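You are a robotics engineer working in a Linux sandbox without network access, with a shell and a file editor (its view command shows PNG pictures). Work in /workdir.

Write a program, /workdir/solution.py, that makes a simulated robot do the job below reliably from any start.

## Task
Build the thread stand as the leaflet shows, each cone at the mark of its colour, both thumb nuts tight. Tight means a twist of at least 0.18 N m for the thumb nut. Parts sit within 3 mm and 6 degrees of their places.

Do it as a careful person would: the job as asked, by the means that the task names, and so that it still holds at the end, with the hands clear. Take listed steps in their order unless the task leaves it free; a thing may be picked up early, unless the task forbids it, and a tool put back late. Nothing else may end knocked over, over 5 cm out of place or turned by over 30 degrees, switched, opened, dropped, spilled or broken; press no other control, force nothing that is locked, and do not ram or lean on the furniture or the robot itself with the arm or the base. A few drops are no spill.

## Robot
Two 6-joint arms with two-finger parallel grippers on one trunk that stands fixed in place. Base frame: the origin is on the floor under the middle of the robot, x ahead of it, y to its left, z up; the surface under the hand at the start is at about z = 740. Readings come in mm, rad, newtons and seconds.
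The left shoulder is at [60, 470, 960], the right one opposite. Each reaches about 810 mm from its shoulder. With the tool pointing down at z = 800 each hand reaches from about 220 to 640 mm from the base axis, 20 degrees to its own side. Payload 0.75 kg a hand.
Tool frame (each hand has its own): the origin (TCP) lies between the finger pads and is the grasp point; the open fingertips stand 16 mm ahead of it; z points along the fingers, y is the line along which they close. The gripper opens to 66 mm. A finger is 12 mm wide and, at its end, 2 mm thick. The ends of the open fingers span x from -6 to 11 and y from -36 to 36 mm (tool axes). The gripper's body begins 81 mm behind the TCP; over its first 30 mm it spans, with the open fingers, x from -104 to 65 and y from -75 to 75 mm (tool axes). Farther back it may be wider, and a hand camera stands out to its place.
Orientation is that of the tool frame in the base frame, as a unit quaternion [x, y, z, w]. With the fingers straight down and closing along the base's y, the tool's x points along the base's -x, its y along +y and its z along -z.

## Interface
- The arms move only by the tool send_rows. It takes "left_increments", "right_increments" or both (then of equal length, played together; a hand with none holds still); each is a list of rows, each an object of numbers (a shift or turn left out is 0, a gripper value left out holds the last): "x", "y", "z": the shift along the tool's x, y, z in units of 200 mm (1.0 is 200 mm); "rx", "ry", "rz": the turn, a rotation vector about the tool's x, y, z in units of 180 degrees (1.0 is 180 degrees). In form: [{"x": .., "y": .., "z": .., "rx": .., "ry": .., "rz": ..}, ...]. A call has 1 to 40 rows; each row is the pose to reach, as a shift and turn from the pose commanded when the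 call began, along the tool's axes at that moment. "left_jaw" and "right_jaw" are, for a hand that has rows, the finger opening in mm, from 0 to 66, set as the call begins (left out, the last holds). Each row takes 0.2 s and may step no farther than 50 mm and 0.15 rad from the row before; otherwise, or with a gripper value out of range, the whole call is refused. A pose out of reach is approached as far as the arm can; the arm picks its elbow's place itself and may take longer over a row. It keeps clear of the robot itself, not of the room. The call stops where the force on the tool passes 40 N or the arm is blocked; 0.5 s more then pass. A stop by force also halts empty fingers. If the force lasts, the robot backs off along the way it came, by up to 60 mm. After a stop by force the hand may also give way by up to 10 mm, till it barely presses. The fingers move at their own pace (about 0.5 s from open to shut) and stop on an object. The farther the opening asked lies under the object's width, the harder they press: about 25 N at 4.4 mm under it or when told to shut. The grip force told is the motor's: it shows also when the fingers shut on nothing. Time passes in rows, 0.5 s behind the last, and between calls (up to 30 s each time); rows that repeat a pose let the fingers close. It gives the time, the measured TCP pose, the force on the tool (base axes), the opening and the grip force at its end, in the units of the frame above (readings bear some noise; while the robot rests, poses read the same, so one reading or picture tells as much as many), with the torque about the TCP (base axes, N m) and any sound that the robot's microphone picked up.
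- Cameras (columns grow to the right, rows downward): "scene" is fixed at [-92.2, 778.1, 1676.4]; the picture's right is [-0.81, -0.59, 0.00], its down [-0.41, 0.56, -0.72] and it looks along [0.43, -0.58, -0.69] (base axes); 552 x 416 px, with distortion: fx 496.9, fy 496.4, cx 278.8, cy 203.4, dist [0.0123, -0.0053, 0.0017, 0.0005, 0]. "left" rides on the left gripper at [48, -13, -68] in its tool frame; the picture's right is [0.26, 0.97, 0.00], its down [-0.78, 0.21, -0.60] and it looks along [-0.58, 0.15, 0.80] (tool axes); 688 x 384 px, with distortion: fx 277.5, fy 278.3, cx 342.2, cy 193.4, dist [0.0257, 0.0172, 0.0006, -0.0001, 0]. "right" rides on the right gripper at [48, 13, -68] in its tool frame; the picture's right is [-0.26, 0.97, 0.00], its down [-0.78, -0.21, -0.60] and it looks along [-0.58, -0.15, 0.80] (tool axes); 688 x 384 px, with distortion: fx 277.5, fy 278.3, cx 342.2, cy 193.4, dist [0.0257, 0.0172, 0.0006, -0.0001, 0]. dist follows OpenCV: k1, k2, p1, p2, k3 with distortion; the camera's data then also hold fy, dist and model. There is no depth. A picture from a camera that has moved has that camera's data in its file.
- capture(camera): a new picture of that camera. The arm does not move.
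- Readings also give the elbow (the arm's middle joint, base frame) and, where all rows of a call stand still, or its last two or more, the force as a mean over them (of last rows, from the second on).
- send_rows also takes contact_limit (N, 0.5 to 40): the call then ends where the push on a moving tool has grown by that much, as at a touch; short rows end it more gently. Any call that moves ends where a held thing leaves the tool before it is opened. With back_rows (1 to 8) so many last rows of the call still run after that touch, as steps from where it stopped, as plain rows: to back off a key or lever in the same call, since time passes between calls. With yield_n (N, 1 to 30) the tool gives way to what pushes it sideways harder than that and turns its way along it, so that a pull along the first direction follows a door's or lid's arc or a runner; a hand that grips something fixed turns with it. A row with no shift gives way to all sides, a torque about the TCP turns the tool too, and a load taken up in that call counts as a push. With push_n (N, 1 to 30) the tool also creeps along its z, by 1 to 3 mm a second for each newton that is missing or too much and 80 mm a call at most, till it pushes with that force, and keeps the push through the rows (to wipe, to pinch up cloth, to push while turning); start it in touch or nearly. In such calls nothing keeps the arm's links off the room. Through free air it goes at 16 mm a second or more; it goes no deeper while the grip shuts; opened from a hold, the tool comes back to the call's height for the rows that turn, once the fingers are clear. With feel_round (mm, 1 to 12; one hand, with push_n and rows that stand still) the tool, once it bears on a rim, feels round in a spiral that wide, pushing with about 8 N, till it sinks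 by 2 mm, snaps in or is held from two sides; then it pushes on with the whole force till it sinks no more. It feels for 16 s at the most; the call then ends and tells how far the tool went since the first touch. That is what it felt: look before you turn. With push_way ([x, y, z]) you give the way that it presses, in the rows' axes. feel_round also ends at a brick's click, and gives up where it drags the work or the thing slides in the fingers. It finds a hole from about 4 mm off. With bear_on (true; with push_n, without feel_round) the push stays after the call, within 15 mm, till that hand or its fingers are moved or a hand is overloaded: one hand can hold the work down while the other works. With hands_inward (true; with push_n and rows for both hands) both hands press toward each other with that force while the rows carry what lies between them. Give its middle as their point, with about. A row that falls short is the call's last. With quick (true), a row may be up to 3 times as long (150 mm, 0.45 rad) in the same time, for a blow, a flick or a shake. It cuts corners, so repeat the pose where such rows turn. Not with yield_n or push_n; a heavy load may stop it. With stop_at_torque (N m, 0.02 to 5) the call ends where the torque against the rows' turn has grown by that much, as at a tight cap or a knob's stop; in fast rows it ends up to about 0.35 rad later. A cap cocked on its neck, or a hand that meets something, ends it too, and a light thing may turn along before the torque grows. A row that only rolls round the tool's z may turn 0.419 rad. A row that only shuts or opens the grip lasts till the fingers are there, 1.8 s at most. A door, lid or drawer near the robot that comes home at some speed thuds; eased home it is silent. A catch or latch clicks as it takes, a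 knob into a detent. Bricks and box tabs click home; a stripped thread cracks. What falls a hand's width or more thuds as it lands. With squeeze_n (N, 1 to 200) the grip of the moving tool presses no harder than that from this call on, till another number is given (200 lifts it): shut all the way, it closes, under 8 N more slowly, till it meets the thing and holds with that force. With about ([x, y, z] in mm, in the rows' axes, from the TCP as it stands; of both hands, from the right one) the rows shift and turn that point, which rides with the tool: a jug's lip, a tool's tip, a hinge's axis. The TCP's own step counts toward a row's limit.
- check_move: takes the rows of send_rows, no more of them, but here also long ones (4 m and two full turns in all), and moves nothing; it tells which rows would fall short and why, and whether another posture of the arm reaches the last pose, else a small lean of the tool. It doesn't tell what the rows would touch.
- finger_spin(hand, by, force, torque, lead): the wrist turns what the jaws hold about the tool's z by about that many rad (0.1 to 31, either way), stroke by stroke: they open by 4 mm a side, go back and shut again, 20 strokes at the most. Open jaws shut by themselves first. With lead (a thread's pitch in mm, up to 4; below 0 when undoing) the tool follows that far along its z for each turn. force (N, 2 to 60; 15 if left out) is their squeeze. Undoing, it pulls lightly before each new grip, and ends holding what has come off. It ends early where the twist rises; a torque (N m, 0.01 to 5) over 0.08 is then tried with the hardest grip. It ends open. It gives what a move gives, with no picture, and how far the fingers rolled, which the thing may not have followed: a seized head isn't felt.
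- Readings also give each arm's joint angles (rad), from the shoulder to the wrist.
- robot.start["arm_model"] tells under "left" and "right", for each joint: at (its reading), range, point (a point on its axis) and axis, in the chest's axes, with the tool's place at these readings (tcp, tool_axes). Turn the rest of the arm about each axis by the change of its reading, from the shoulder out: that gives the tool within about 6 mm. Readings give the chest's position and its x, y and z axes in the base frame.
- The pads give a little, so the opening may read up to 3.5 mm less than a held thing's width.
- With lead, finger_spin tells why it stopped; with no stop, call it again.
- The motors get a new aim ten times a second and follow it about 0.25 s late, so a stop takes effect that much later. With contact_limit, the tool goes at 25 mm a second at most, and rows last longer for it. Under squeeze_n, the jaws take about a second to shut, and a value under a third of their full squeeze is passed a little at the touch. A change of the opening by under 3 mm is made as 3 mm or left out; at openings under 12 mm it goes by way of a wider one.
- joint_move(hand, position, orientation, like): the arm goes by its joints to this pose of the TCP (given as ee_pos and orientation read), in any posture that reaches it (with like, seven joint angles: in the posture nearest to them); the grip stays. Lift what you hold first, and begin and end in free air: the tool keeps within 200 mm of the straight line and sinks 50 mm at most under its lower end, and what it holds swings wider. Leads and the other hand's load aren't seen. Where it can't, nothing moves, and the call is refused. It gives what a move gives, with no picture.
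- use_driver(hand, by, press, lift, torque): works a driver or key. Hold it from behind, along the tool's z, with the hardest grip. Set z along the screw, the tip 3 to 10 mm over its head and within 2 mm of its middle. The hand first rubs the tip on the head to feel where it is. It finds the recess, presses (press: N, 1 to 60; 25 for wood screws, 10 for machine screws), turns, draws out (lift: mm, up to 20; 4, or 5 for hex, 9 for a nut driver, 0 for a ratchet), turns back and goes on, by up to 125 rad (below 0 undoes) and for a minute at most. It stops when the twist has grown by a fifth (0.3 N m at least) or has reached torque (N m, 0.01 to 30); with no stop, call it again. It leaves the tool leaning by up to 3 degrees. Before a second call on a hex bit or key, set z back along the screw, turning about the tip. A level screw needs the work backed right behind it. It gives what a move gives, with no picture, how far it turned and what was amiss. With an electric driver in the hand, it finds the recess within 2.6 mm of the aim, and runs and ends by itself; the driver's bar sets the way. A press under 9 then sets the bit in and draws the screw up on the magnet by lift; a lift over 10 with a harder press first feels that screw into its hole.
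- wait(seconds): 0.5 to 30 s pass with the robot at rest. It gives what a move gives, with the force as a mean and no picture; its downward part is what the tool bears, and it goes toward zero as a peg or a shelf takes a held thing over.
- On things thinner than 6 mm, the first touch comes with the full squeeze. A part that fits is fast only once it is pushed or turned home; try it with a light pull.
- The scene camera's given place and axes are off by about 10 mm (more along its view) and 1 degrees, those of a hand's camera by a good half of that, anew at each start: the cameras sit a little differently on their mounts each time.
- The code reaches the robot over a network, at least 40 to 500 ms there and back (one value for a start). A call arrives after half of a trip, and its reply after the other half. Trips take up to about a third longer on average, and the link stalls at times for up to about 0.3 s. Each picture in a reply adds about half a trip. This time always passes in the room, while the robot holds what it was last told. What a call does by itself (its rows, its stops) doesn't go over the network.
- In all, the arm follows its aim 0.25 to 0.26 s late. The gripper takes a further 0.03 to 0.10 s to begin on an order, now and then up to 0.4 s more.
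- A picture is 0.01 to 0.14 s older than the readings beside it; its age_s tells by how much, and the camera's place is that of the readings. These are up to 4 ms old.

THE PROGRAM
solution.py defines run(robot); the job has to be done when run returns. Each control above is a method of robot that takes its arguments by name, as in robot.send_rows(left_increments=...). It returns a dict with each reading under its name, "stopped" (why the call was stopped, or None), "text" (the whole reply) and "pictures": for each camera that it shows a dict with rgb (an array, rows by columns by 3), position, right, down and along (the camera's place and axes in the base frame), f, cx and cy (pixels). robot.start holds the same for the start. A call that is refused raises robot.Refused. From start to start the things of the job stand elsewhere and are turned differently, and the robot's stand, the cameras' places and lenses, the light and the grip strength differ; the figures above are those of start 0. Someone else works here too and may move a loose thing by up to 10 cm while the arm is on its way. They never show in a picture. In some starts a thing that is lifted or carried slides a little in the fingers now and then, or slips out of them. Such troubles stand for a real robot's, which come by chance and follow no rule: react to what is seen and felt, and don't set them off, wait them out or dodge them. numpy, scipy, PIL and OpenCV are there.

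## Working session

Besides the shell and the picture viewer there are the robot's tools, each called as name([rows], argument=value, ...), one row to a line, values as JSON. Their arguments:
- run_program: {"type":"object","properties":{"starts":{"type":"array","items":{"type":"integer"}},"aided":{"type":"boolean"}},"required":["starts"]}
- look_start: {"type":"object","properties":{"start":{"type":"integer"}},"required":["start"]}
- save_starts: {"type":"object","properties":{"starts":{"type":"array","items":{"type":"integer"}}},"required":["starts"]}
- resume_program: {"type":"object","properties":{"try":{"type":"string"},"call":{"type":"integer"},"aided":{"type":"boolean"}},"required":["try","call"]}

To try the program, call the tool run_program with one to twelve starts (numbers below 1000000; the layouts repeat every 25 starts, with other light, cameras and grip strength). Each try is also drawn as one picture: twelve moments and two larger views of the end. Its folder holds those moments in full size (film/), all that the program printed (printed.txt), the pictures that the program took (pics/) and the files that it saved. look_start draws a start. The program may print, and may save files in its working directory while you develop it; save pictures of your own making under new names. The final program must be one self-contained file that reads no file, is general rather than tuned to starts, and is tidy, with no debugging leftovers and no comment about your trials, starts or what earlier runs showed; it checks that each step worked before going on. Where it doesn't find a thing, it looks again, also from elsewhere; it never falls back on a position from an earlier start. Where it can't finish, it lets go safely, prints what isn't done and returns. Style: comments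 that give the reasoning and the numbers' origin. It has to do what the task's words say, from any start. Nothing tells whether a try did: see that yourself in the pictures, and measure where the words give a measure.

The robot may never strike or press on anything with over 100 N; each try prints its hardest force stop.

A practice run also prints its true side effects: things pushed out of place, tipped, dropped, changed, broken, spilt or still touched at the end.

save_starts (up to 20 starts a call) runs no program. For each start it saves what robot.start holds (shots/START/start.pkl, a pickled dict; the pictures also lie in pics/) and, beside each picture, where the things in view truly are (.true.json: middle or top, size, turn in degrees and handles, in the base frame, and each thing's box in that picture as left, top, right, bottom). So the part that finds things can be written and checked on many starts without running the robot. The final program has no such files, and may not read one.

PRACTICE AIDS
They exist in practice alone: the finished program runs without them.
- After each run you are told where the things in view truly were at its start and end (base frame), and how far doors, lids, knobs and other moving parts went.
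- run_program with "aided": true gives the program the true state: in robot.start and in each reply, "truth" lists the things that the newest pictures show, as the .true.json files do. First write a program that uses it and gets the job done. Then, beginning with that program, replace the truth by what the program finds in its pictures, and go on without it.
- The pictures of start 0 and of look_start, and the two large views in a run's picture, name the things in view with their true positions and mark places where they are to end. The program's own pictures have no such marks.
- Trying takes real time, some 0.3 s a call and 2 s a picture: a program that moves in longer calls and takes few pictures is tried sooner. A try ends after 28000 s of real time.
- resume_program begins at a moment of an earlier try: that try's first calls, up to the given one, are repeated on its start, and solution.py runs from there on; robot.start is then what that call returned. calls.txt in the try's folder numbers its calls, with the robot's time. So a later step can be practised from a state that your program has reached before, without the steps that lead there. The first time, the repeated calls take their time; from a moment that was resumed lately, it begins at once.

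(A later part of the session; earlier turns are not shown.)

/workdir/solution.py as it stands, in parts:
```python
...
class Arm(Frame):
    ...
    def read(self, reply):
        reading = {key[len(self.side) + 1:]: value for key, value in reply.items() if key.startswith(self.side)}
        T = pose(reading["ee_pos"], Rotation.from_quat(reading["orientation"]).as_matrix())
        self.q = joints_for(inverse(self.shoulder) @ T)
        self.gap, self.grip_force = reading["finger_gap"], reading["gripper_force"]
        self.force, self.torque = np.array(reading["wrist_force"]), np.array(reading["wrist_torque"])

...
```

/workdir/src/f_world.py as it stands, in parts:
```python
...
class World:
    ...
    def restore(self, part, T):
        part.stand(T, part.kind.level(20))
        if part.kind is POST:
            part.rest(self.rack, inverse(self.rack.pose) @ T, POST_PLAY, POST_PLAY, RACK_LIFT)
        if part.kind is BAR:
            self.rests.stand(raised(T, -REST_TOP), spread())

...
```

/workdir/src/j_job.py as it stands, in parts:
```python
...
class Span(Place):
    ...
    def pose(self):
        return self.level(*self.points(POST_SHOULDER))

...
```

```bash
cd /workdir; cat > /tmp/t18.py <<'E'
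exec(open('/workdir/tools/ckload.py').read())
for run in sorted(glob.glob('/workdir/runs/02[235]_start*')):
    cks=sorted(glob.glob(run+'/ck/*.pkl'))
    if len(cks)<2: continue
    w=restore(cks[1]); b=w.leaflet.block
    print(run[-11:],w.leaflet.pose[:2,3].round(),np.sqrt(np.diag(w.belief.covariance[b,b]))[:2].round(1),end=' | ')
E
OMP_NUM_THREADS=1 python /tmp/t18.py; echo; for x in f_world.py:261 g_trace.py:57 g_trace.py:73 g_trace.py:80 g_trace.py:87 h_plan.py:184 h_plan.py:194 h_plan.py:207 j_job.py:62 j_job.py:79 j_job.py:100 j_job.py:120 j_job.py:158 j_job.py:191; do sed -n "${x#*:}p" src/${x%:*}; done
python - <<'E'
import ast,re,collections
s=open('/workdir/solution.py').read(); t=ast.parse(s)
names=set()
for n in ast.walk(t):
    if isinstance(n,(ast.FunctionDef,ast.ClassDef)): names.add(n.name)
    if isinstance(n,ast.Name) and isinstance(n.ctx,ast.Store): names.add(n.id)
    if isinstance(n,ast.Attribute) and isinstance(n.ctx,ast.Store): names.add(n.attr)
use=collections.Counter()
for n in ast.walk(t):
    if isinstance(n,ast.Name) and isinstance(n.ctx,ast.Load): use[n.id]+=1
    if isinstance(n,ast.Attribute) and isinstance(n.ctx,ast.Load): use[n.attr]+=1
print('unused:',sorted(n for n in names if not use[n]))
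for f in ast.walk(t):
    if isinstance(f,ast.FunctionDef):
        loads={n.id for n in ast.walk(f) if isinstance(n,ast.Name) and isinstance(n.ctx,ast.Load)}
        st={n.id for n in ast.walk(f) if isinstance(n,ast.Name) and isinstance(n.ctx,ast.Store)}|{a.arg for a in f.args.args}
        u=st-loads-{'_','self'}
        if u: print(f.name,u)
E
```

```text
022_start10 [643.  41.] [3.4 4.2] | 022_start13 [652. 125.] [3.4 4.2] | 022_start14 [643.  42.] [3.4 4.2] | 022_start15 [596. 154.] [3.4 4.1] | 022_start16 [647.  53.] [3.4 4.1] | 022_start17 [642.  62.] [3.4 4.1] | 022_start18 [650. 124.] [3.4 4.2] | 022_start19 [645.  39.] [3.4 4.2] | 022_start26 [647. 111.] [3.4 4.2] | 022_start27 [645. 101.] [3.4 4.1] | /022_start3 [652. 151.] [3.4 4.2] | /022_start4 [635.  53.] [3.4 4.1] | 023_start15 [596. 153.] [3.4 4.1] | 023_start17 [645.  45.] [3.4 4.2] | 023_start25 [651.  53.] [3.4 4.2] | 023_start29 [639.  67.] [3.4 4.1] | 023_start30 [651. 109.] [3.4 4.2] | 023_start31 [645. 107.] [3.4 4.2] | 023_start32 [643. 158.] [3.4 4.2] | 023_start33 [654.  60.] [3.4 4.2] | 023_start34 [645.  32.] [3.4 4.2] | 023_start35 [644.  46.] [3.4 4.2] | 023_start36 [650.  45.] [3.4 4.2] | 023_start37 [650. 105.] [60. 60.] | 025_start15 [597. 152.] [3.4 4.1] | 025_start28 [653. 150.] [3.5 4.2] | 025_start38 [650. 122.] [3.4 4.2] | 025_start39 [644.  53.] [3.4 4.2] | 025_start40 [595. 152.] [3.4 4.1] | 025_start41 [648.  56.] [3.4 4.1] | 025_start42 [643.  59.] [3.4 4.2] | 025_start43 [650. 125.] [3.4 4.1] | 025_start44 [645.  39.] [3.4 4.2] | 025_start50 [650.  53.] [3.4 4.2] | 025_start51 [649. 106.] [3.4 4.2] | 025_start52 [644. 107.] [3.4 4.2] | 
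        self.parts = [Part(self.belief, kind) for kind in (FOOT, CONE, RACK, POST, BAR, RESTS, DISH, HOLDER, NUT, LEAFLET)
            if score > max(LIKELY, scores[0] - 0.25) and all(kind.apart(candidate, other) > 12 for _, other in distinct):
        sides = unit(np.array([rays[shot] for shot in shots if fits[shot] and fits[shot].support > SEEN]).reshape(-1, 3))
        """Searches the last shots for the lost parts.  Gives the points of what needs more looks, the likeliest first."""
            rating = np.max([cv2.GaussianBlur(filled(tally, bench_plane(level)).clip(0, 1), (0, 0), min(kind.high[:2]) / 2.5 / CELL)
        resting = part.kind.lying(*apply(spots, [part.kind.middle])[:, 0].T[:2], np.arctan2(-spots[:, 0, 1], spots[:, 1, 1]), tilt)
                move.score = min(move.score, score) - np.linalg.norm((move.goal - part.pose)[:2, 3]) / 250 - crowding / 4
        fringe = (np.asarray(points)[:, None] + 0.06 * distance * np.vstack([np.eye(3)[:2], -np.eye(3)[:2], [0, 0, 0]])).reshape(-1, 3)
        self.nuts = [Place(f"the {side} {NUT.name}", NUT, self.bar, pose((0, y, BAR_TOP)), STUD - BAR_TOP, 1.0, NUT_SHORT)
        earlier = [place for place in self.places[:self.places.index(goal)] if not place.part and place.kind is not goal.kind]
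        options = [(move, place) for part in parts for move, place in zip(self.moves(part, poses, rise), places) if move]
            move = best_of(move for nut in nuts for move in self.toward(nut, place, later) if not self.behind(move.goal))
            slots = [Place("the rack", POST, self.rack, pose((x, 0, RACK_FLOOR)), RACK_LIFT - 16, 1.8) for x in RACK_SLOTS]
        relays = [move for part in parts for place in places if kind not in (POST, BAR) for move in self.toward(part, place)]
unused: ['_', 'force', 'grip_force', 'wrap']
patches {'rating'}
gates {'arm'}
```

```bash
cd /workdir; ls; wc -l src/*; awk 'length>120{print FILENAME": "FNR}' src/*.py; cat tools/mk.sh; cat src/a_geometry.py
```

```text
__pycache__
drop.json
drops
old
pics
runs
shots
solution.py
src
start0
tools
v
   154 src/a_geometry.py
   323 src/b_shapes.py
   212 src/c_vision.py
    78 src/d_belief.py
   218 src/e_arm.py
   459 src/f_world.py
   116 src/g_trace.py
   281 src/h_plan.py
   332 src/i_handle.py
   332 src/j_job.py
  2505 total
src/f_world.py: 261
src/g_trace.py: 57
src/g_trace.py: 73
src/g_trace.py: 80
src/g_trace.py: 87
src/h_plan.py: 184
src/h_plan.py: 194
src/h_plan.py: 207
src/j_job.py: 62
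src/j_job.py: 79
src/j_job.py: 100
src/j_job.py: 120
src/j_job.py: 158
src/j_job.py: 191
#!/bin/bash
# mk.sh [final]: builds solution.py from src/
cd /workdir
python - "$1" <<'P'
import glob,sys
s='\n\n\n'.join(open(f).read().strip('\n') for f in sorted(glob.glob('src/*.py')))+'\n'
if sys.argv[1]!='final': s+=open('tools/devrun.py').read()
open('solution.py','w').write(s); compile(s,'solution.py','exec'); print(len(s.split('\n')),'lines')
P
import contextlib
import itertools

import cv2
import numpy as np
from scipy.sparse.csgraph import dijkstra
from scipy.spatial.distance import cdist
from scipy.spatial.transform import Rotation
from scipy.stats import qmc


# ----------------------------------------------------------------------------
# Poses and the arm's kinematics.  Lengths are mm, angles rad, poses 4 x 4.
# ----------------------------------------------------------------------------

TABLE_Z = 740.0
UP = np.array([0.0, 0.0, 1.0])
DEG = np.pi / 180

# Link lengths and joint ranges as robot.start["arm_model"] gives them.  The arm stays before the trunk,
# and elbow and wrist stay bent a little: straight (0.196 and 0 rad), they would lose a freedom.
UPPER_ARM = np.array([59.55, 0.0, 300.0])
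FOREARM = 300.0
WRIST_TO_TCP = 199.8
JOINT_LOW = np.array([-1.6, -1.815, 0.27, -3.054, 0.12, -3.054])
JOINT_HIGH = np.array([1.6, 1.222, 3.107, 3.054, 2.199, 3.054])


def unit(v):
    return v / np.maximum(np.linalg.norm(v, axis=-1, keepdims=True), 1e-12)


def wrap(angle, period=2 * np.pi):
    return (angle + period / 2) % period - period / 2


def turn(axis, angle):
    """Rotation matrices about base axis 0, 1 or 2; angle may be an array."""
    c, s = np.cos(angle), np.sin(angle)
    i, j = (axis + 1) % 3, (axis + 2) % 3
    R = np.zeros(np.shape(angle) + (3, 3))
    R[..., axis, axis] = 1
    R[..., i, i], R[..., i, j], R[..., j, i], R[..., j, j] = c, -s, s, c
    return R


def pose(p=(0, 0, 0), R=np.eye(3)):
    p, R = np.asarray(p, float), np.asarray(R)
    T = np.zeros(np.broadcast_shapes(p.shape[:-1], R.shape[:-2]) + (4, 4))
    T[..., :3, :3], T[..., :3, 3], T[..., 3, 3] = R, p, 1
    return T


def inverse(T):
    Rt = np.swapaxes(T[..., :3, :3], -1, -2)
    return pose(-(Rt @ T[..., :3, 3:])[..., 0], Rt)


def apply(T, points):
    return np.asarray(points, float) @ np.swapaxes(T[..., :3, :3], -1, -2) + (
        T[:3, 3] if T.ndim == 2 else T[..., None, :3, 3])


def twist(v):
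    """The pose that lies a small shift v[:3] and turn v[3:] from the origin."""
    return pose(v[:3], Rotation.from_rotvec(v[3:]).as_matrix())


def untwist(T):
    return np.r_[T[:3, 3], Rotation.from_matrix(T[:3, :3]).as_rotvec()]


def adjoint(T):
    """Carries a twist from the frame T to the frame in which T is given."""
    R = T[:3, :3]
    return np.block([[R, np.cross(T[:3, 3], R.T).T], [np.zeros((3, 3)), R]])


def shifted(T, by):
    return pose(T[..., :3, 3] + by, T[..., :3, :3])


def raised(T, height):
    return shifted(T, np.multiply.outer(height, UP))


def backed(T, distance):
    """A tool pose, drawn back along its fingers."""
    return T @ pose(np.multiply.outer(distance, -UP))


def standing(x, y, z, yaw=0.0):
    return pose(np.stack(np.broadcast_arrays(x, y, z), -1), turn(2, yaw))


def yaw_of(T):
    return np.arctan2(T[1, 0], T[0, 0])


def tilt_of(T):
    return np.arccos(np.clip(T[2, 2], -1, 1))


def leaning(azimuth, lean):
    """Tool axes with the closing line level and the fingers pointing down,
    leaned toward the azimuth.  The camera is on the side they lean away from."""
    return turn(2, azimuth) @ turn(1, np.pi - np.asarray(lean))


def link_poses(q):
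    """Elbow, wrist and tool pose in the shoulder's frame, for joint angles (..., 6)."""
    upper = turn(2, q[..., 0]) @ turn(1, q[..., 1])
    fore = upper @ turn(1, q[..., 2])
    tool = fore @ turn(2, q[..., 3]) @ turn(1, q[..., 4]) @ turn(2, q[..., 5])
    elbow = upper @ UPPER_ARM
    wrist = elbow + FOREARM * fore[..., 2]
    return elbow, wrist, pose(wrist + WRIST_TO_TCP * tool[..., 2], tool)


def forward(q):
    return link_poses(q)[2]


def joints_for(T):
    """Joint angles for tool poses in the shoulder's frame, with the wrist pitched
    down.  Beyond the reach the arm comes out straight, which is out of range."""
    w = T[..., :3, 3] - WRIST_TO_TCP * T[..., :3, 2]
    upper, crank = np.linalg.norm(UPPER_ARM), np.arctan2(UPPER_ARM[0], UPPER_ARM[2])
    bend = np.arccos(np.clip(((w * w).sum(-1) - upper ** 2 - FOREARM ** 2) / (2 * upper * FOREARM), -1, 1))
    waist = np.arctan2(w[..., 1], w[..., 0])
    shoulder = (np.arctan2(np.hypot(w[..., 0], w[..., 1]), w[..., 2]) - crank
                - np.arctan2(FOREARM * np.sin(bend), upper + FOREARM * np.cos(bend)))
    fore = turn(2, waist) @ turn(1, shoulder + bend + crank)
    M = np.swapaxes(fore, -1, -2) @ T[..., :3, :3]
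    return np.stack([waist, shoulder, bend + crank, np.arctan2(M[..., 1, 2], M[..., 0, 2]),
                     np.arccos(np.clip(M[..., 2, 2], -1, 1)),
                     np.arctan2(M[..., 2, 1], -M[..., 2, 0])], -1)


def in_range(q, margin=0.0):
    return ((q > JOINT_LOW + margin) & (q < JOINT_HIGH - margin)).all(-1)


def jacobian(q):
    """The tool's twist, in its own frame, for each joint's turn."""
    moved = inverse(forward(q)) @ forward(q + 1e-4 * np.eye(6))
    return np.c_[moved[:, :3, 3], Rotation.from_matrix(moved[:, :3, :3]).as_rotvec()].T / 1e-4


def polyline(corners, count):
    """count points on each leg of a line through the corners, with the last corner."""
    corners = np.asarray(corners, float)
    legs = [np.linspace(a, b, count, endpoint=False) for a, b in zip(corners, corners[1:])]
    return np.vstack(legs + [corners[-1:]])
```

```bash
cd /workdir; cat src/j_job.py; cat tools/devrun.py
```

```text
# ----------------------------------------------------------------------------
# The job: the leaflet's steps, and what to do when one of them fails.
# ----------------------------------------------------------------------------

SEAT = 16.3         # the height on the foot at which dishes and posts come to rest
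STUD = POST_TOP - POST_SHOULDER
NUT_SHORT = 6.6     # a nut slides onto the stud's plain tip; this much is left to screw
MOST_SETBACKS, MOST_ACTIONS = 10, 160       # setbacks in a row; the job takes about 50 actions


class Span(Place):
    """The bar's place.  The posts have some play, so it is reckoned from where their tops are."""

    def __init__(self, foot, posts):
        super().__init__("the guide bar", BAR, foot, None, STUD)
        self.posts = posts

    def points(self, height):
        return np.array([apply((place.part or place).pose, height * UP) for place in self.posts])

    @staticmethod
    def level(left, right):
        return standing(*(left + right) / 2, np.arctan2(right[0] - left[0], left[1] - right[1]))

    @property
    def pose(self):
        return self.level(*self.points(POST_SHOULDER))

    def gates(self, arm):
        """The studs need not be quite as far apart as the holes.  So the bar dips toward the arm, by
        nearly two taps' depth over its length: that end goes on first and can then draw its post along."""
        near = int(arm.side == "right")
        dip = turn(0, -0.95 * TAP / SOCKETS[near])

        def gate(end):
            hole = np.array([0, SOCKETS[end], 0])

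            def entry(offset):
                tips = self.points(POST_TOP)
                tips[end, :2] += offset
                return pose(tips[end], self.level(*tips)[:3, :3] @ dip) @ pose(-hole)

            return hole, entry

        return [gate(near), gate(1 - near)]


class Job(Handler):
    def __init__(self, robot):
        super().__init__(robot)

        def on_foot(kind, sides, ys, seat, top, catch):
            return [Place(f"the {side} {kind.name}", kind, self.foot, pose((0, y, seat)), top - seat, catch)
                    for side, y in zip(sides, ys)]

        three, two = ("left", "middle", "right"), ("left", "right")
        dishes = on_foot(DISH, three, SPINDLES, SEAT, SPINDLE_TOP, 1.0)
        holders = on_foot(HOLDER, three, SPINDLES, SEAT + HUB_TOP, SPINDLE_TOP, 1.0)
        posts = on_foot(POST, two, SOCKETS, SEAT, SOCKET_TOP, 1.8)
        self.cones = on_foot(CONE, three, SPINDLES, SEAT + 3, SPINDLE_TOP, 4.0)
        self.span = Span(self.foot, posts)
        self.nuts = [Place(f"the {side} {NUT.name}", NUT, self.bar, pose((0, y, BAR_TOP)), STUD - BAR_TOP, 1.0, NUT_SHORT)
                     for side, y in zip(two, SOCKETS)]
        # Within a step of the leaflet the tall parts go on from the right, away from the arm that brings them.
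        self.steps = [dishes, holders, *([place] for place in [*posts[::-1], *self.cones[::-1], self.span, *self.nuts])]
        self.places = sum(self.steps, [])
        self.surveyed = self.nuts_out = False
        self.goals = []         # where the part in the hand is to go, once for each try

    def open_places(self):
        step = next((step for step in self.steps if not all(place.done for place in step)), [])
        return [place for place in step if not place.done]

    def loose(self, kind):
        return [part for part in self.known() if part.kind is kind and part.place not in self.places]

    def before(self, goal):
        """Poses for the loose parts that will be on the stand by the time of this place."""
        earlier = [place for place in self.places[:self.places.index(goal)] if not place.part and place.kind is not goal.kind]
        return {part: place.pose for kind in HOLDS
                for part, place in zip(self.loose(kind), (place for place in earlier if place.kind is kind))}

    def cone_for(self, place):
        """Pairs the loose cones with the free marks so that the colours, as logarithms, differ least."""
        free, cones = [spot for spot in range(3) if not self.cones[spot].part], self.loose(CONE)
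        for part, spot, points in ([(self.foot, spot, MARKS[spot] - (1, 0, 0)) for spot in free]
                                   + [(cone, 0, [(0, 0, 180), (40, 0, 60), (-40, 0, 60)]) for cone in cones]):
            if part.colour(spot) is None:
                self.inspect(apply(part.pose, points), self.random.uniform(150, 200), self.random.uniform(45, 60))
        colours = [self.foot.colour(spot) for spot in free] + [cone.colour() for cone in cones]
        if len(cones) < len(free) or any(colour is None for colour in colours):
            raise Trouble("the colours of cones and marks are not all seen")
        unlike = cdist(*np.split(np.log(np.array(colours) + 15), 2), "sqeuclidean")
        order = min(itertools.permutations(range(len(free))), key=lambda order: np.trace(unlike[:, order]))
        return cones[order[free.index(self.cones.index(place))]]

    def direct(self, parts, places):
        """The best move of one of these parts to one of these places, with that place."""
        poses, rise = np.array([place.pose for place in places]), max((place.rise for place in places), default=0)
        options = [(move, place) for part in parts for move, place in zip(self.moves(part, poses, rise), places) if move]
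        return max(options, key=lambda option: option[0].score, default=None)

    def toward(self, part, place, meanwhile=()):
        return self.relays(part, place.pose[None], place.rise, meanwhile)

    def aside(self, move):
        return move and (move, Place("a free spot", move.part.kind, None, move.goal))

    def behind(self, T):
        return (inverse(self.foot.pose) @ T)[0, 3] > FOOT.high[0]

    def bring_out_nut(self):
        """The nuts lie behind the foot, where the finished stand will bar the way.  Gives a move that takes
        one out of there, to where it can later go straight to a stud: the left one, unless that has its nut."""
        later = self.before(self.nuts[0])
        nuts = [nut for nut in self.loose(NUT) if self.behind(nut.pose)]
        with self.supposing(later):
            served = self.direct([nut for nut in self.loose(NUT) if nut not in nuts], self.nuts[:1])
        for place in self.nuts[::-1] if served else self.nuts:
            move = best_of(move for nut in nuts for move in self.toward(nut, place, later) if not self.behind(move.goal))
            if move:
                return self.aside(move)
        return None

    def clear_way(self, parts, places):
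        """A move that takes a cone, or a small part, out of the way of these parts to these places."""
        options = []
        for other in self.loose(CONE) + self.loose(NUT) + self.loose(HOLDER):
            with self.without(other):
                if other in parts or not self.direct(parts, places):
                    continue
            goal = next(place for place in self.places if place.kind is other.kind and not place.part)
            for move in self.toward(other, goal, self.before(goal)):
                with self.supposing({other: move.goal}):
                    then = self.direct(parts, places)
                if then:
                    move.score = min(move.score, then[0].score) + 0.2 * (move.score + then[0].score)
                    options.append(move)
        return self.aside(best_of(options))

    def shunt(self, parts, places):
        """A move of a part from its spindle to an open one that these parts
        cannot reach, if one of them can then take its place."""
        for old in self.places:
            if old.kind is places[0].kind and old.kind in (DISH, HOLDER) and old.part:
                with self.without(old.part):
                    then = self.direct(parts, [old])
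                found = then and self.direct([old.part], places)
                if found:
                    found[0].score = min(found[0].score, then[0].score) - 3     # it takes one more fit
                    yield found

    def shelves(self, part, arms, sway=0.0):
        """The places where a part can wait upright."""
        if part.kind is BAR:
            return [Place("its rests", BAR, None, raised(self.rests.pose, REST_TOP))]
        if part.kind is POST:
            slots = [Place("the rack", POST, self.rack, pose((x, 0, RACK_FLOOR)), RACK_LIFT - 16, 1.8) for x in RACK_SLOTS]
            return [slot for slot in slots if self.distance(apply(slot.pose, [100 * UP]), 30, [part])[0] > 10]
        return [Place("a free spot", part.kind, None, T) for T in self.spots(part, [arms], 120, 0, sway)]

    def righting(self, part, places):
        """A move that stands a fallen part up.  The hand can turn it by little more than a right angle,
        and not toward every side, so it may first have to be laid down another way round."""
        sway = 9 / max(2 * part.kind.radius, part.kind.high[2])     # let go, it tips home by 9 mm at most
        goals = [place for place in places if place.kind is POST is part.kind] + self.shelves(part, self.arms, sway)
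        found = self.direct([part], goals)
        if found and found[0].score > 3 or not goals:
            return found
        poses = np.array([goal.pose for goal in goals[:16]])
        other = best_of(self.relays(part, poses, LIFT, (), part.kind.lies[1] * DEG, sway))
        if not found and (not other or other.score < 0):
            found = self.clear_way([part], goals[:16])
        return self.aside(other) if other and (not found or other.score > found[0].score + 3) else found

    def next_move(self, places):
        kind = places[0].kind
        for part in self.known():
            found = part.fallen and part.kind in FALLEN_HOLDS and self.righting(part, places)
            if found:
                return found
        parts = [self.cone_for(places[0])] if kind is CONE else self.loose(kind)
        if kind is POST and not self.nuts_out:
            found = self.bring_out_nut()
            if found:
                return found
            self.nuts_out = True
        found = self.direct(parts, places)
        if found and found[0].score > 4:
            return found
        relays = [move for part in parts for place in places if kind not in (POST, BAR) for move in self.toward(part, place)]
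        detours = [self.aside(best_of(relays)), *self.shunt(parts, places)]
        if not found and not any(detours):
            return self.clear_way(parts, places)
        # A tight grip is worth a detour if that is much better.
        return max(filter(None, [found, *detours]), key=lambda option: option[0].score + 4 * (option is found))

    def refuge(self, arm):
        """Where to set down a load that cannot go on its place, so that it can be gripped anew."""
        part = arm.load
        beds = [Place("a free spot", part.kind, None, T) for tilt in part.kind.lies[:2][-1:]
                for T in self.spots(part, [[arm]], 200, tilt * DEG)]
        for places in (self.shelves(part, [arm]), beds):
            poses = np.array([place.pose for place in places]).reshape(-1, 4, 4)
            scores = self.rate(arm, part.kind, poses, inverse(part.local)[None], LIFT)[0][:, 0]
            scores -= np.linalg.norm((poses - part.pose)[:, :3, 3], axis=1) / 60
            if scores.max(initial=-np.inf) > -np.inf:
                return places[scores.argmax()]
        raise Trouble(f"there is no room for the {part.kind.name}")

    def seated(self, place):
        """Whether pictures show the part on its place, well within the 3 mm and 6 degrees allowed."""
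        part, middle, fits = place.part, place.kind.high[2] / 2 * UP, []
        for slant in (60, 45, 70, 35):      # it takes one clear view or two fair ones
            shot = self.inspect(apply(part.pose, part.kind.outline[::5] * (1.3, 1, 1) + 3 * UP),
                                150 + 1.2 * part.kind.high.max(), slant)
            fits += [shot.fits[part]] if shot and part in shot.fits else []
            if len(fits) == 2 or fits and fits[0].support > SURE:
                off = inverse(place.pose) @ part.pose
                free = UP if part.kind is NUT else 1       # a nut that got tight is on its stud
                return np.linalg.norm((apply(off, middle) - middle) * free) < 2.4 and tilt_of(off) < 4.5 * DEG
        self.lose(part)
        raise Trouble(f"{place.name} is not seen on its place")

    def finish(self, place):
        """Checks a part that has been put on.  One that sits badly is taken up and put on again,
        twice at most: if it then still looks the same, the fault is likelier in the measuring."""
        if place.kind is NUT and not is_tight(place.twists):
            self.tighten(place)
        if self.seated(place) or place.faults == 2:
            place.done, self.setbacks = True, 0
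            return
        place.faults += 1
        again = place.kind is not NUT and self.direct([place.part], [place])
        if again:
            self.fetch(*again)

    def fetch(self, move, place):
        if place is self.span:      # the hand will not see both studs while it holds the bar
            for tip in place.points(POST_TOP):
                self.inspect([tip + 3 * UP], 190, 50, [move.arm])
        self.goals = [place, place]
        self.pick(move)

    def advance(self):
        """Takes the next action, going by the state of things alone."""
        loaded, places = [arm for arm in self.arms if arm.load], self.open_places()
        if not self.surveyed:
            self.survey()
            self.surveyed = True
        if self.lost() and (not loaded or self.foot.lost):
            self.seek()
            for part in self.known():
                self.claim(part)
        if loaded:
            self.put(loaded[0], self.goals.pop() if self.goals and not self.foot.lost else self.refuge(loaded[0]))
        elif self.foot.lost or self.lost() and self.setbacks < 3:     # later it may come to light as others go
            raise Trouble(f"the {self.lost()[0].kind.name} is not found")
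        elif any(place.part for place in places):
            self.finish(next(place for place in places if place.part))
        else:
            found = self.next_move(places)
            if not found:
                raise Trouble(f"no way is found to bring {places[0].name}")
            self.fetch(*found)

    def claim(self, part):
        """Whether a loose part is on an open place, or over its pin, and is then taken to sit there."""
        for place in self.open_places():
            off = (part.pose - place.pose)[:3, 3]
            if (place.kind is part.kind and not (place.part or part.place or part.fallen)
                    and np.linalg.norm(off[:2]) < 4 and -5 < off[2] < place.rise + 25):
                self.seat(part, place)
                return True
        return False

    def trace(self):
        """A lost part may also be on an open place after all, if the last shots show one there."""
        for part, place in itertools.product(self.lost(), self.open_places()):
            T = raised(place.pose, place.short)
            if (part.lost and part.kind is place.kind and not place.part and not self.foot.lost
                    and self.confirm(self.trail, part.kind, T, PLAY[part.kind])[0] > SURE):
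                part.stand(T, spread())
                self.seat(part, place)
        return super().trace()

    def withdraw(self, arm):
        """After a setback: takes stock of the fingers, and leaves the way the hand came in."""
        if arm.dropped():
            part, arm.load = arm.load, None
            if not self.claim(part):
                self.lose(part)
        if arm.bumped:      # most likely on a cone that has been moved
            arm.bumped = False
            for cone in self.loose(CONE):
                if cone is not arm.load and np.linalg.norm((cone.pose - arm.pose)[:2, 3]) < 200:
                    self.lose(cone)
        if not arm.load and arm.gap < arm.opening - 3:
            arm.set_jaw(arm.opening)
        if arm.way_out is not None:
            goal, arm.way_out = pose(arm.way_out, arm.pose[:3, :3]), None
            arm.glide(goal, 5, free=False)
            self.look(arm)

    def attempt(self, action, *arguments):
        """Runs an action, and gets the hands clear if it fails."""
        try:
            action(*arguments)
        except (Trouble, self.left.robot.Refused) as trouble:
            print(f"Setback: {trouble}")
            self.setbacks += 1
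            for arm in self.arms:
                with contextlib.suppress(Trouble, arm.robot.Refused):
                    self.withdraw(arm)

    def build(self):
        for _ in range(MOST_ACTIONS):
            if self.open_places() and self.setbacks < MOST_SETBACKS:
                self.attempt(self.advance)
        for arm in self.arms * 3:
            if arm.load:
                self.attempt(lambda: self.put(arm, self.refuge(arm)))
            self.attempt(self.park, arm)
        left = [place.name for place in self.places if not place.done]
        print("Not done: " + ", ".join(left) if left else "The thread stand is built and both thumb nuts are tight.")
        for place in self.places:
            if place.done and place.faults == 2:
                print(f"It is not certain that {place.name} sits right.")


def run(robot):
    Job(robot).build()


# ============================ development wrapper ============================
exec(open('/workdir/tools/devlib.py').read())
import os, traceback
_LOG=open('log.txt','w',buffering=1)
def say(*a): print(*a,file=_LOG)
class _Rec:
    def __init__(s,r,n=0): s._r=r; s.start=r.start; s.Refused=r.Refused; s.n=n; s.last=r.start; s.t=0; s.f=open('replies.pkl','wb'); s.truth={}; s.seen=[]; s._save('start',{},r.start)
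    def _save(s,name,kw,o):
        pickle.dump((s.n,name,kw,{k:({c:{a:b for a,b in p.items() if a!='rgb'} for c,p in v.items()} if k=='pictures' else v) for k,v in o.items()}),s.f); s.f.flush()
    def __getattr__(s,name):
        if name.startswith('_'): raise AttributeError(name)
        f=getattr(s._r,name)
        def g(**kw):
            o=f(**kw); s.n+=1; s.t=o.get('time_s',s.t); s._save(name,kw,o)
            if name=='capture':
                s.truth=o.get('truth') or []; s.seen=s.truth+[t for t in s.seen if all(u['name']!=t['name'] or np.linalg.norm(np.subtract(u['centre'],t['centre']))>25 for u in s.truth)][:25]
            else: s.last=o
            extra=[l for l in o['text'].split('\n') if not l.startswith(('time_s','left_','right_','chest','left joints','right joints','taken'))]
            if extra or o['stopped']: say(f'   #{s.n} {name}:',o['stopped'],extra)
            return o
        return g
    def __getstate__(s): return {}
def _wrap(cls,name,before=None,after=None):
    f=getattr(cls,name)
    def g(self,*a,**k):
        c=before(self,*a,**k) if before else None
        r=f(self,*a,**k)
        if after: after(self,r,c,*a,**k)
        return r
    setattr(cls,name,g)
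def _tag(): return f'#{_R.n} t{_R.t:.0f}'
def _glide(arm,r,c,goal,step=8,**k):
    pt=arm.load.local[:3,3] if arm.load else np.zeros(3); m=arm.miss(goal,pt); z=apply(goal,pt)[2]
    say(f'   {_tag()} {arm.side[0]} glide z{z-740:.1f} miss {m} rot {untwist(inverse(goal)@arm.pose)[3:]/DEG} F {arm.force} g{arm.gap} lag {((arm.q-arm.aim)*1000).round().astype(int)}',r or '')
_wrap(Arm,'glide',after=_glide)
def _follow_b(arm,path,free=True,hold=0):
    if len(path)==1 and hold: return arm.q.copy(),path[0]-arm.q
def _follow(arm,r,c,path,free=True,hold=0):
    if c and _INTAP: say(f'      trim asked {(c[1]*1000).round(1)} got {((arm.q-c[0])*1000).round(1)}')
    if _INTIGHT and not free: say(f'      turn n{len(path)} T {arm.torque[2]:.2f} F {arm.force} g{arm.gap}')
_INTAP=[]; _INTIGHT=[]
_wrap(Arm,'follow',before=_follow_b,after=_follow)
def _tap(arm,r,c,goal,point,within): _INTAP.clear(); say(f'   {_tag()} TAP beside {r} ended {arm.miss(goal,point)} F {arm.force}')
_wrap(Arm,'tap',before=lambda *a:_INTAP.append(1),after=_tap)
_wrap(Hunt,'failed',before=lambda s,o: say('   FAILED',np.array(o).ravel()))
_wrap(Handler,'tighten',before=lambda s,n:(_INTIGHT.append(1),say(f'{_tag()} TIGHTEN')),after=lambda *a:_INTIGHT.clear())
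_wrap(Handler,'stroke',after=lambda s,r,c,*a: say('   stroke',len(r),'lean',180-tilt_of(r[0])/DEG))
def _seated(s,r,c,place):
    off=inverse(place.pose)@place.part.pose; m=place.kind.high[2]/2*UP; say(f'{_tag()} SEATED {place.name} {r} off {apply(off,m)-m} tilt {tilt_of(off)/DEG:.1f}')
_wrap(Job,'seated',after=_seated)
_wrap(Job,'cone_for',after=lambda s,r,c,place: say('   COLOURS marks',[s.foot.colour(k) for k in range(3)],'cones',[c.colour() for c in s.of(CONE)],'chosen',r.colour()))
_wrap(World,'lose',before=lambda s,p: say('   LOSE',p.kind.name))
_wrap(Job,'withdraw',before=lambda s,arm: arm is s.left and (_INTAP.clear(),_INTIGHT.clear(),say(f'{_tag()} SETBACK',sys.exc_info()[1])))
_wrap(Arm,'set_jaw',after=lambda arm,r,c,*a,**k: say(f'   {_tag()} {arm.side[0]} jaw {a} -> {arm.gap} f{arm.grip_force} F {arm.force}'))
_wrap(Handler,'travel',before=lambda s,*a,**k:(time.process_time(),_R.t),after=lambda s,r,c,arm,T,*a,**k: say(f'  {_tag()} {arm.side[0]} travel {T[:3,3].round()} miss {arm.miss(T,np.zeros(3))} cpu {time.process_time()-c[0]:.1f} dur {_R.t-c[1]:.1f}'))
_wrap(Handler,'pick',before=lambda s,m,*a,**k: say(f'{_tag()} PICK {m.part.kind.name} at {m.part.pose[:3,3].round()} by {m.arm.side} lean {180-tilt_of(m.part.pose@m.grip)/DEG:.0f} score {m.score:.1f}'))
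_wrap(Handler,'put',before=lambda s,arm,place,*a,**k: say(f'{_tag()} PUT {place.name} at {place.pose[:3,3].round()}'))
def _shoot(s,shot,c,*a,**k): shot.n=_R.n; shot.rejected={}; _SHOTS.append(shot)
_SHOTS=[]
_wrap(World,'shoot',after=_shoot)
def _measure(shot,fit,c,kind,*a):
    shot.lastfit=fit
_wrap(Shot,'measure',after=_measure)
def _match(s,r,c,shot,part):
    if not r and getattr(shot,'lastfit',None): shot.rejected[part]=shot.lastfit
_wrap(World,'match',after=_match)
def _flush():
    os.makedirs('ov',exist_ok=True)
    for sh in _SHOTS: cv2.imwrite(f'ov/{sh.n:04d}.jpg',overlay(sh),[cv2.IMWRITE_JPEG_QUALITY,92])
    _SHOTS.clear()
def _look_b(s,arm,*a,**k): return {p:(p.local.copy(),p.pose) for p in s.parts},time.process_time()
def _look(s,shot,c,arm,*a,**k):
    t=''
    for p in s.parts:
        d=untwist(inverse(c[0][p][0])@p.local); f=shot.fits.get(p)
        if p is arm.load or p is s.foot and f or np.abs(d[:3]).max()>.7 or p in shot.missed:
            g=f or shot.rejected.get(p)
            t+=f' {p.kind.name[:5]}'+('*' if p is arm.load else '')+(f'[{100*g.support:.0f}/{g.amount:.0f}]' if g else '')+('MISS' if p in shot.missed else '')+('LOST' if p.lost else '')+(f'{d[:3].round(1)}{(d[3:]/DEG).round(1)}' if np.abs(d[:3]).max()>.15 else '')
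    say(f'  {_tag()} {arm.side[0]} look cpu {time.process_time()-c[1]:.1f}:{t}'); _flush()
_wrap(World,'look',before=_look_b,after=_look)
def _survey(s,*a,**k):
    _flush(); say('leaflet',s.leaflet.pose[:3,3],'zeros',[(a.zeros*1000).round() for a in s.arms])
    st=int(os.getcwd().split('start')[-1])%25
    if st<20: report(s,truth_of(st),say)
_wrap(Handler,'survey',after=_survey)
def _near(p):
    c=[t for t in _R.seen if NAMES.get(t['name']) is p.kind]; m=apply(p.pose,p.kind.middle)
    t=min(c,key=lambda t:np.linalg.norm(t['centre']-m),default=None)
    return f"belief {m.round()} tilt {tilt_of(p.pose)/DEG:.0f} truth "+(f"{t['centre']} tilt {t['tilt']}" if t else '-')
_wrap(Tracer,'recover',after=lambda s,r,c,p,T: say(f'{_tag()} RECOVER {p.kind.name} {_near(p)}'))
_wrap(Tracer,'trace',before=lambda s:time.process_time(),after=lambda s,r,c: (r or s.lost()) and say(f'  {_tag()} trace cpu {time.process_time()-c:.1f} hints',[h.mean(0).round().tolist() for h in r[:3]]))
_wrap(Tracer,'bear_out',after=lambda s,r,c,k,T: r[0]>.3 and say(f'     bear {r[0]:.2f} {apply(r[1],k.middle).round()} tilt {tilt_of(r[1])/DEG:.0f}'))
_wrap(Job,'next_move',before=lambda s,p:time.process_time(),after=lambda s,r,c,p: r and say(f'  plan cpu {time.process_time()-c:.1f} {r[0].part.kind.name} {_near(r[0].part)} -> {r[1].name} {r[1].pose[:3,3].round()} tilt {tilt_of(r[1].pose)/DEG:.0f}'))
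def _dump(s,path):
    os.makedirs(os.path.dirname(path),exist_ok=True)
    class P(pickle.Pickler):
        def persistent_id(_,o): return ('kind',o.name) if isinstance(o,Kind) else ('robot',) if isinstance(o,_Rec) else ('class',o.__name__) if isinstance(o,type) and globals().get(o.__name__) is o else None
    keep=s.open_view
    if path[0]=='l': s.open_view={}
    P(open(path,'wb')).dump(s); s.open_view=keep
def _checkpoint(s,*a,**k): _dump(s,f'ck/{_R.n:04d}.pkl'); say(f'== checkpoint {_R.n}')
_wrap(World,'look',before=lambda s,arm,*a,**k:_dump(s,f'lk/{_R.n+1:04d}.pkl'))
_wrap(Job,'advance',before=_checkpoint)
def _restore(path,robot):
    kinds={k.name:k for k in globals().values() if isinstance(k,Kind)}
    class U(pickle.Unpickler):
        def persistent_load(_,i): return kinds[i[1]] if i[0]=='kind' else robot if i[0]=='robot' else globals()[i[1]]
    return U(open(path,'rb')).load()
_plain_run=run
def run(robot):
    global _R
    st=os.getcwd().split('start')[-1]; cfg=json.load(open('/workdir/resume.json')).get(st) if os.path.exists('/workdir/resume.json') and 'arm_model' not in robot.start or robot.start.get('time_s',1)>0 else None
    _R=_Rec(robot,cfg[1] if cfg else 0); t0=time.time()
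    try:
        if cfg:
            job=_restore(f'/workdir/runs/{cfg[0]}/ck/{cfg[1]:04d}.pkl',_R)
            if os.path.exists('/workdir/tools/hook.py'): exec(open('/workdir/tools/hook.py').read(),globals()); hook(job)
            else: job.build()
        else: _plain_run(_R)
    except BaseException:
        say(traceback.format_exc()); print(traceback.format_exc()[-300:])
    _flush(); print(f'calls {_R.n} sim {_R.t:.0f} real {time.time()-t0:.0f} cpu {time.process_time():.0f}')
```

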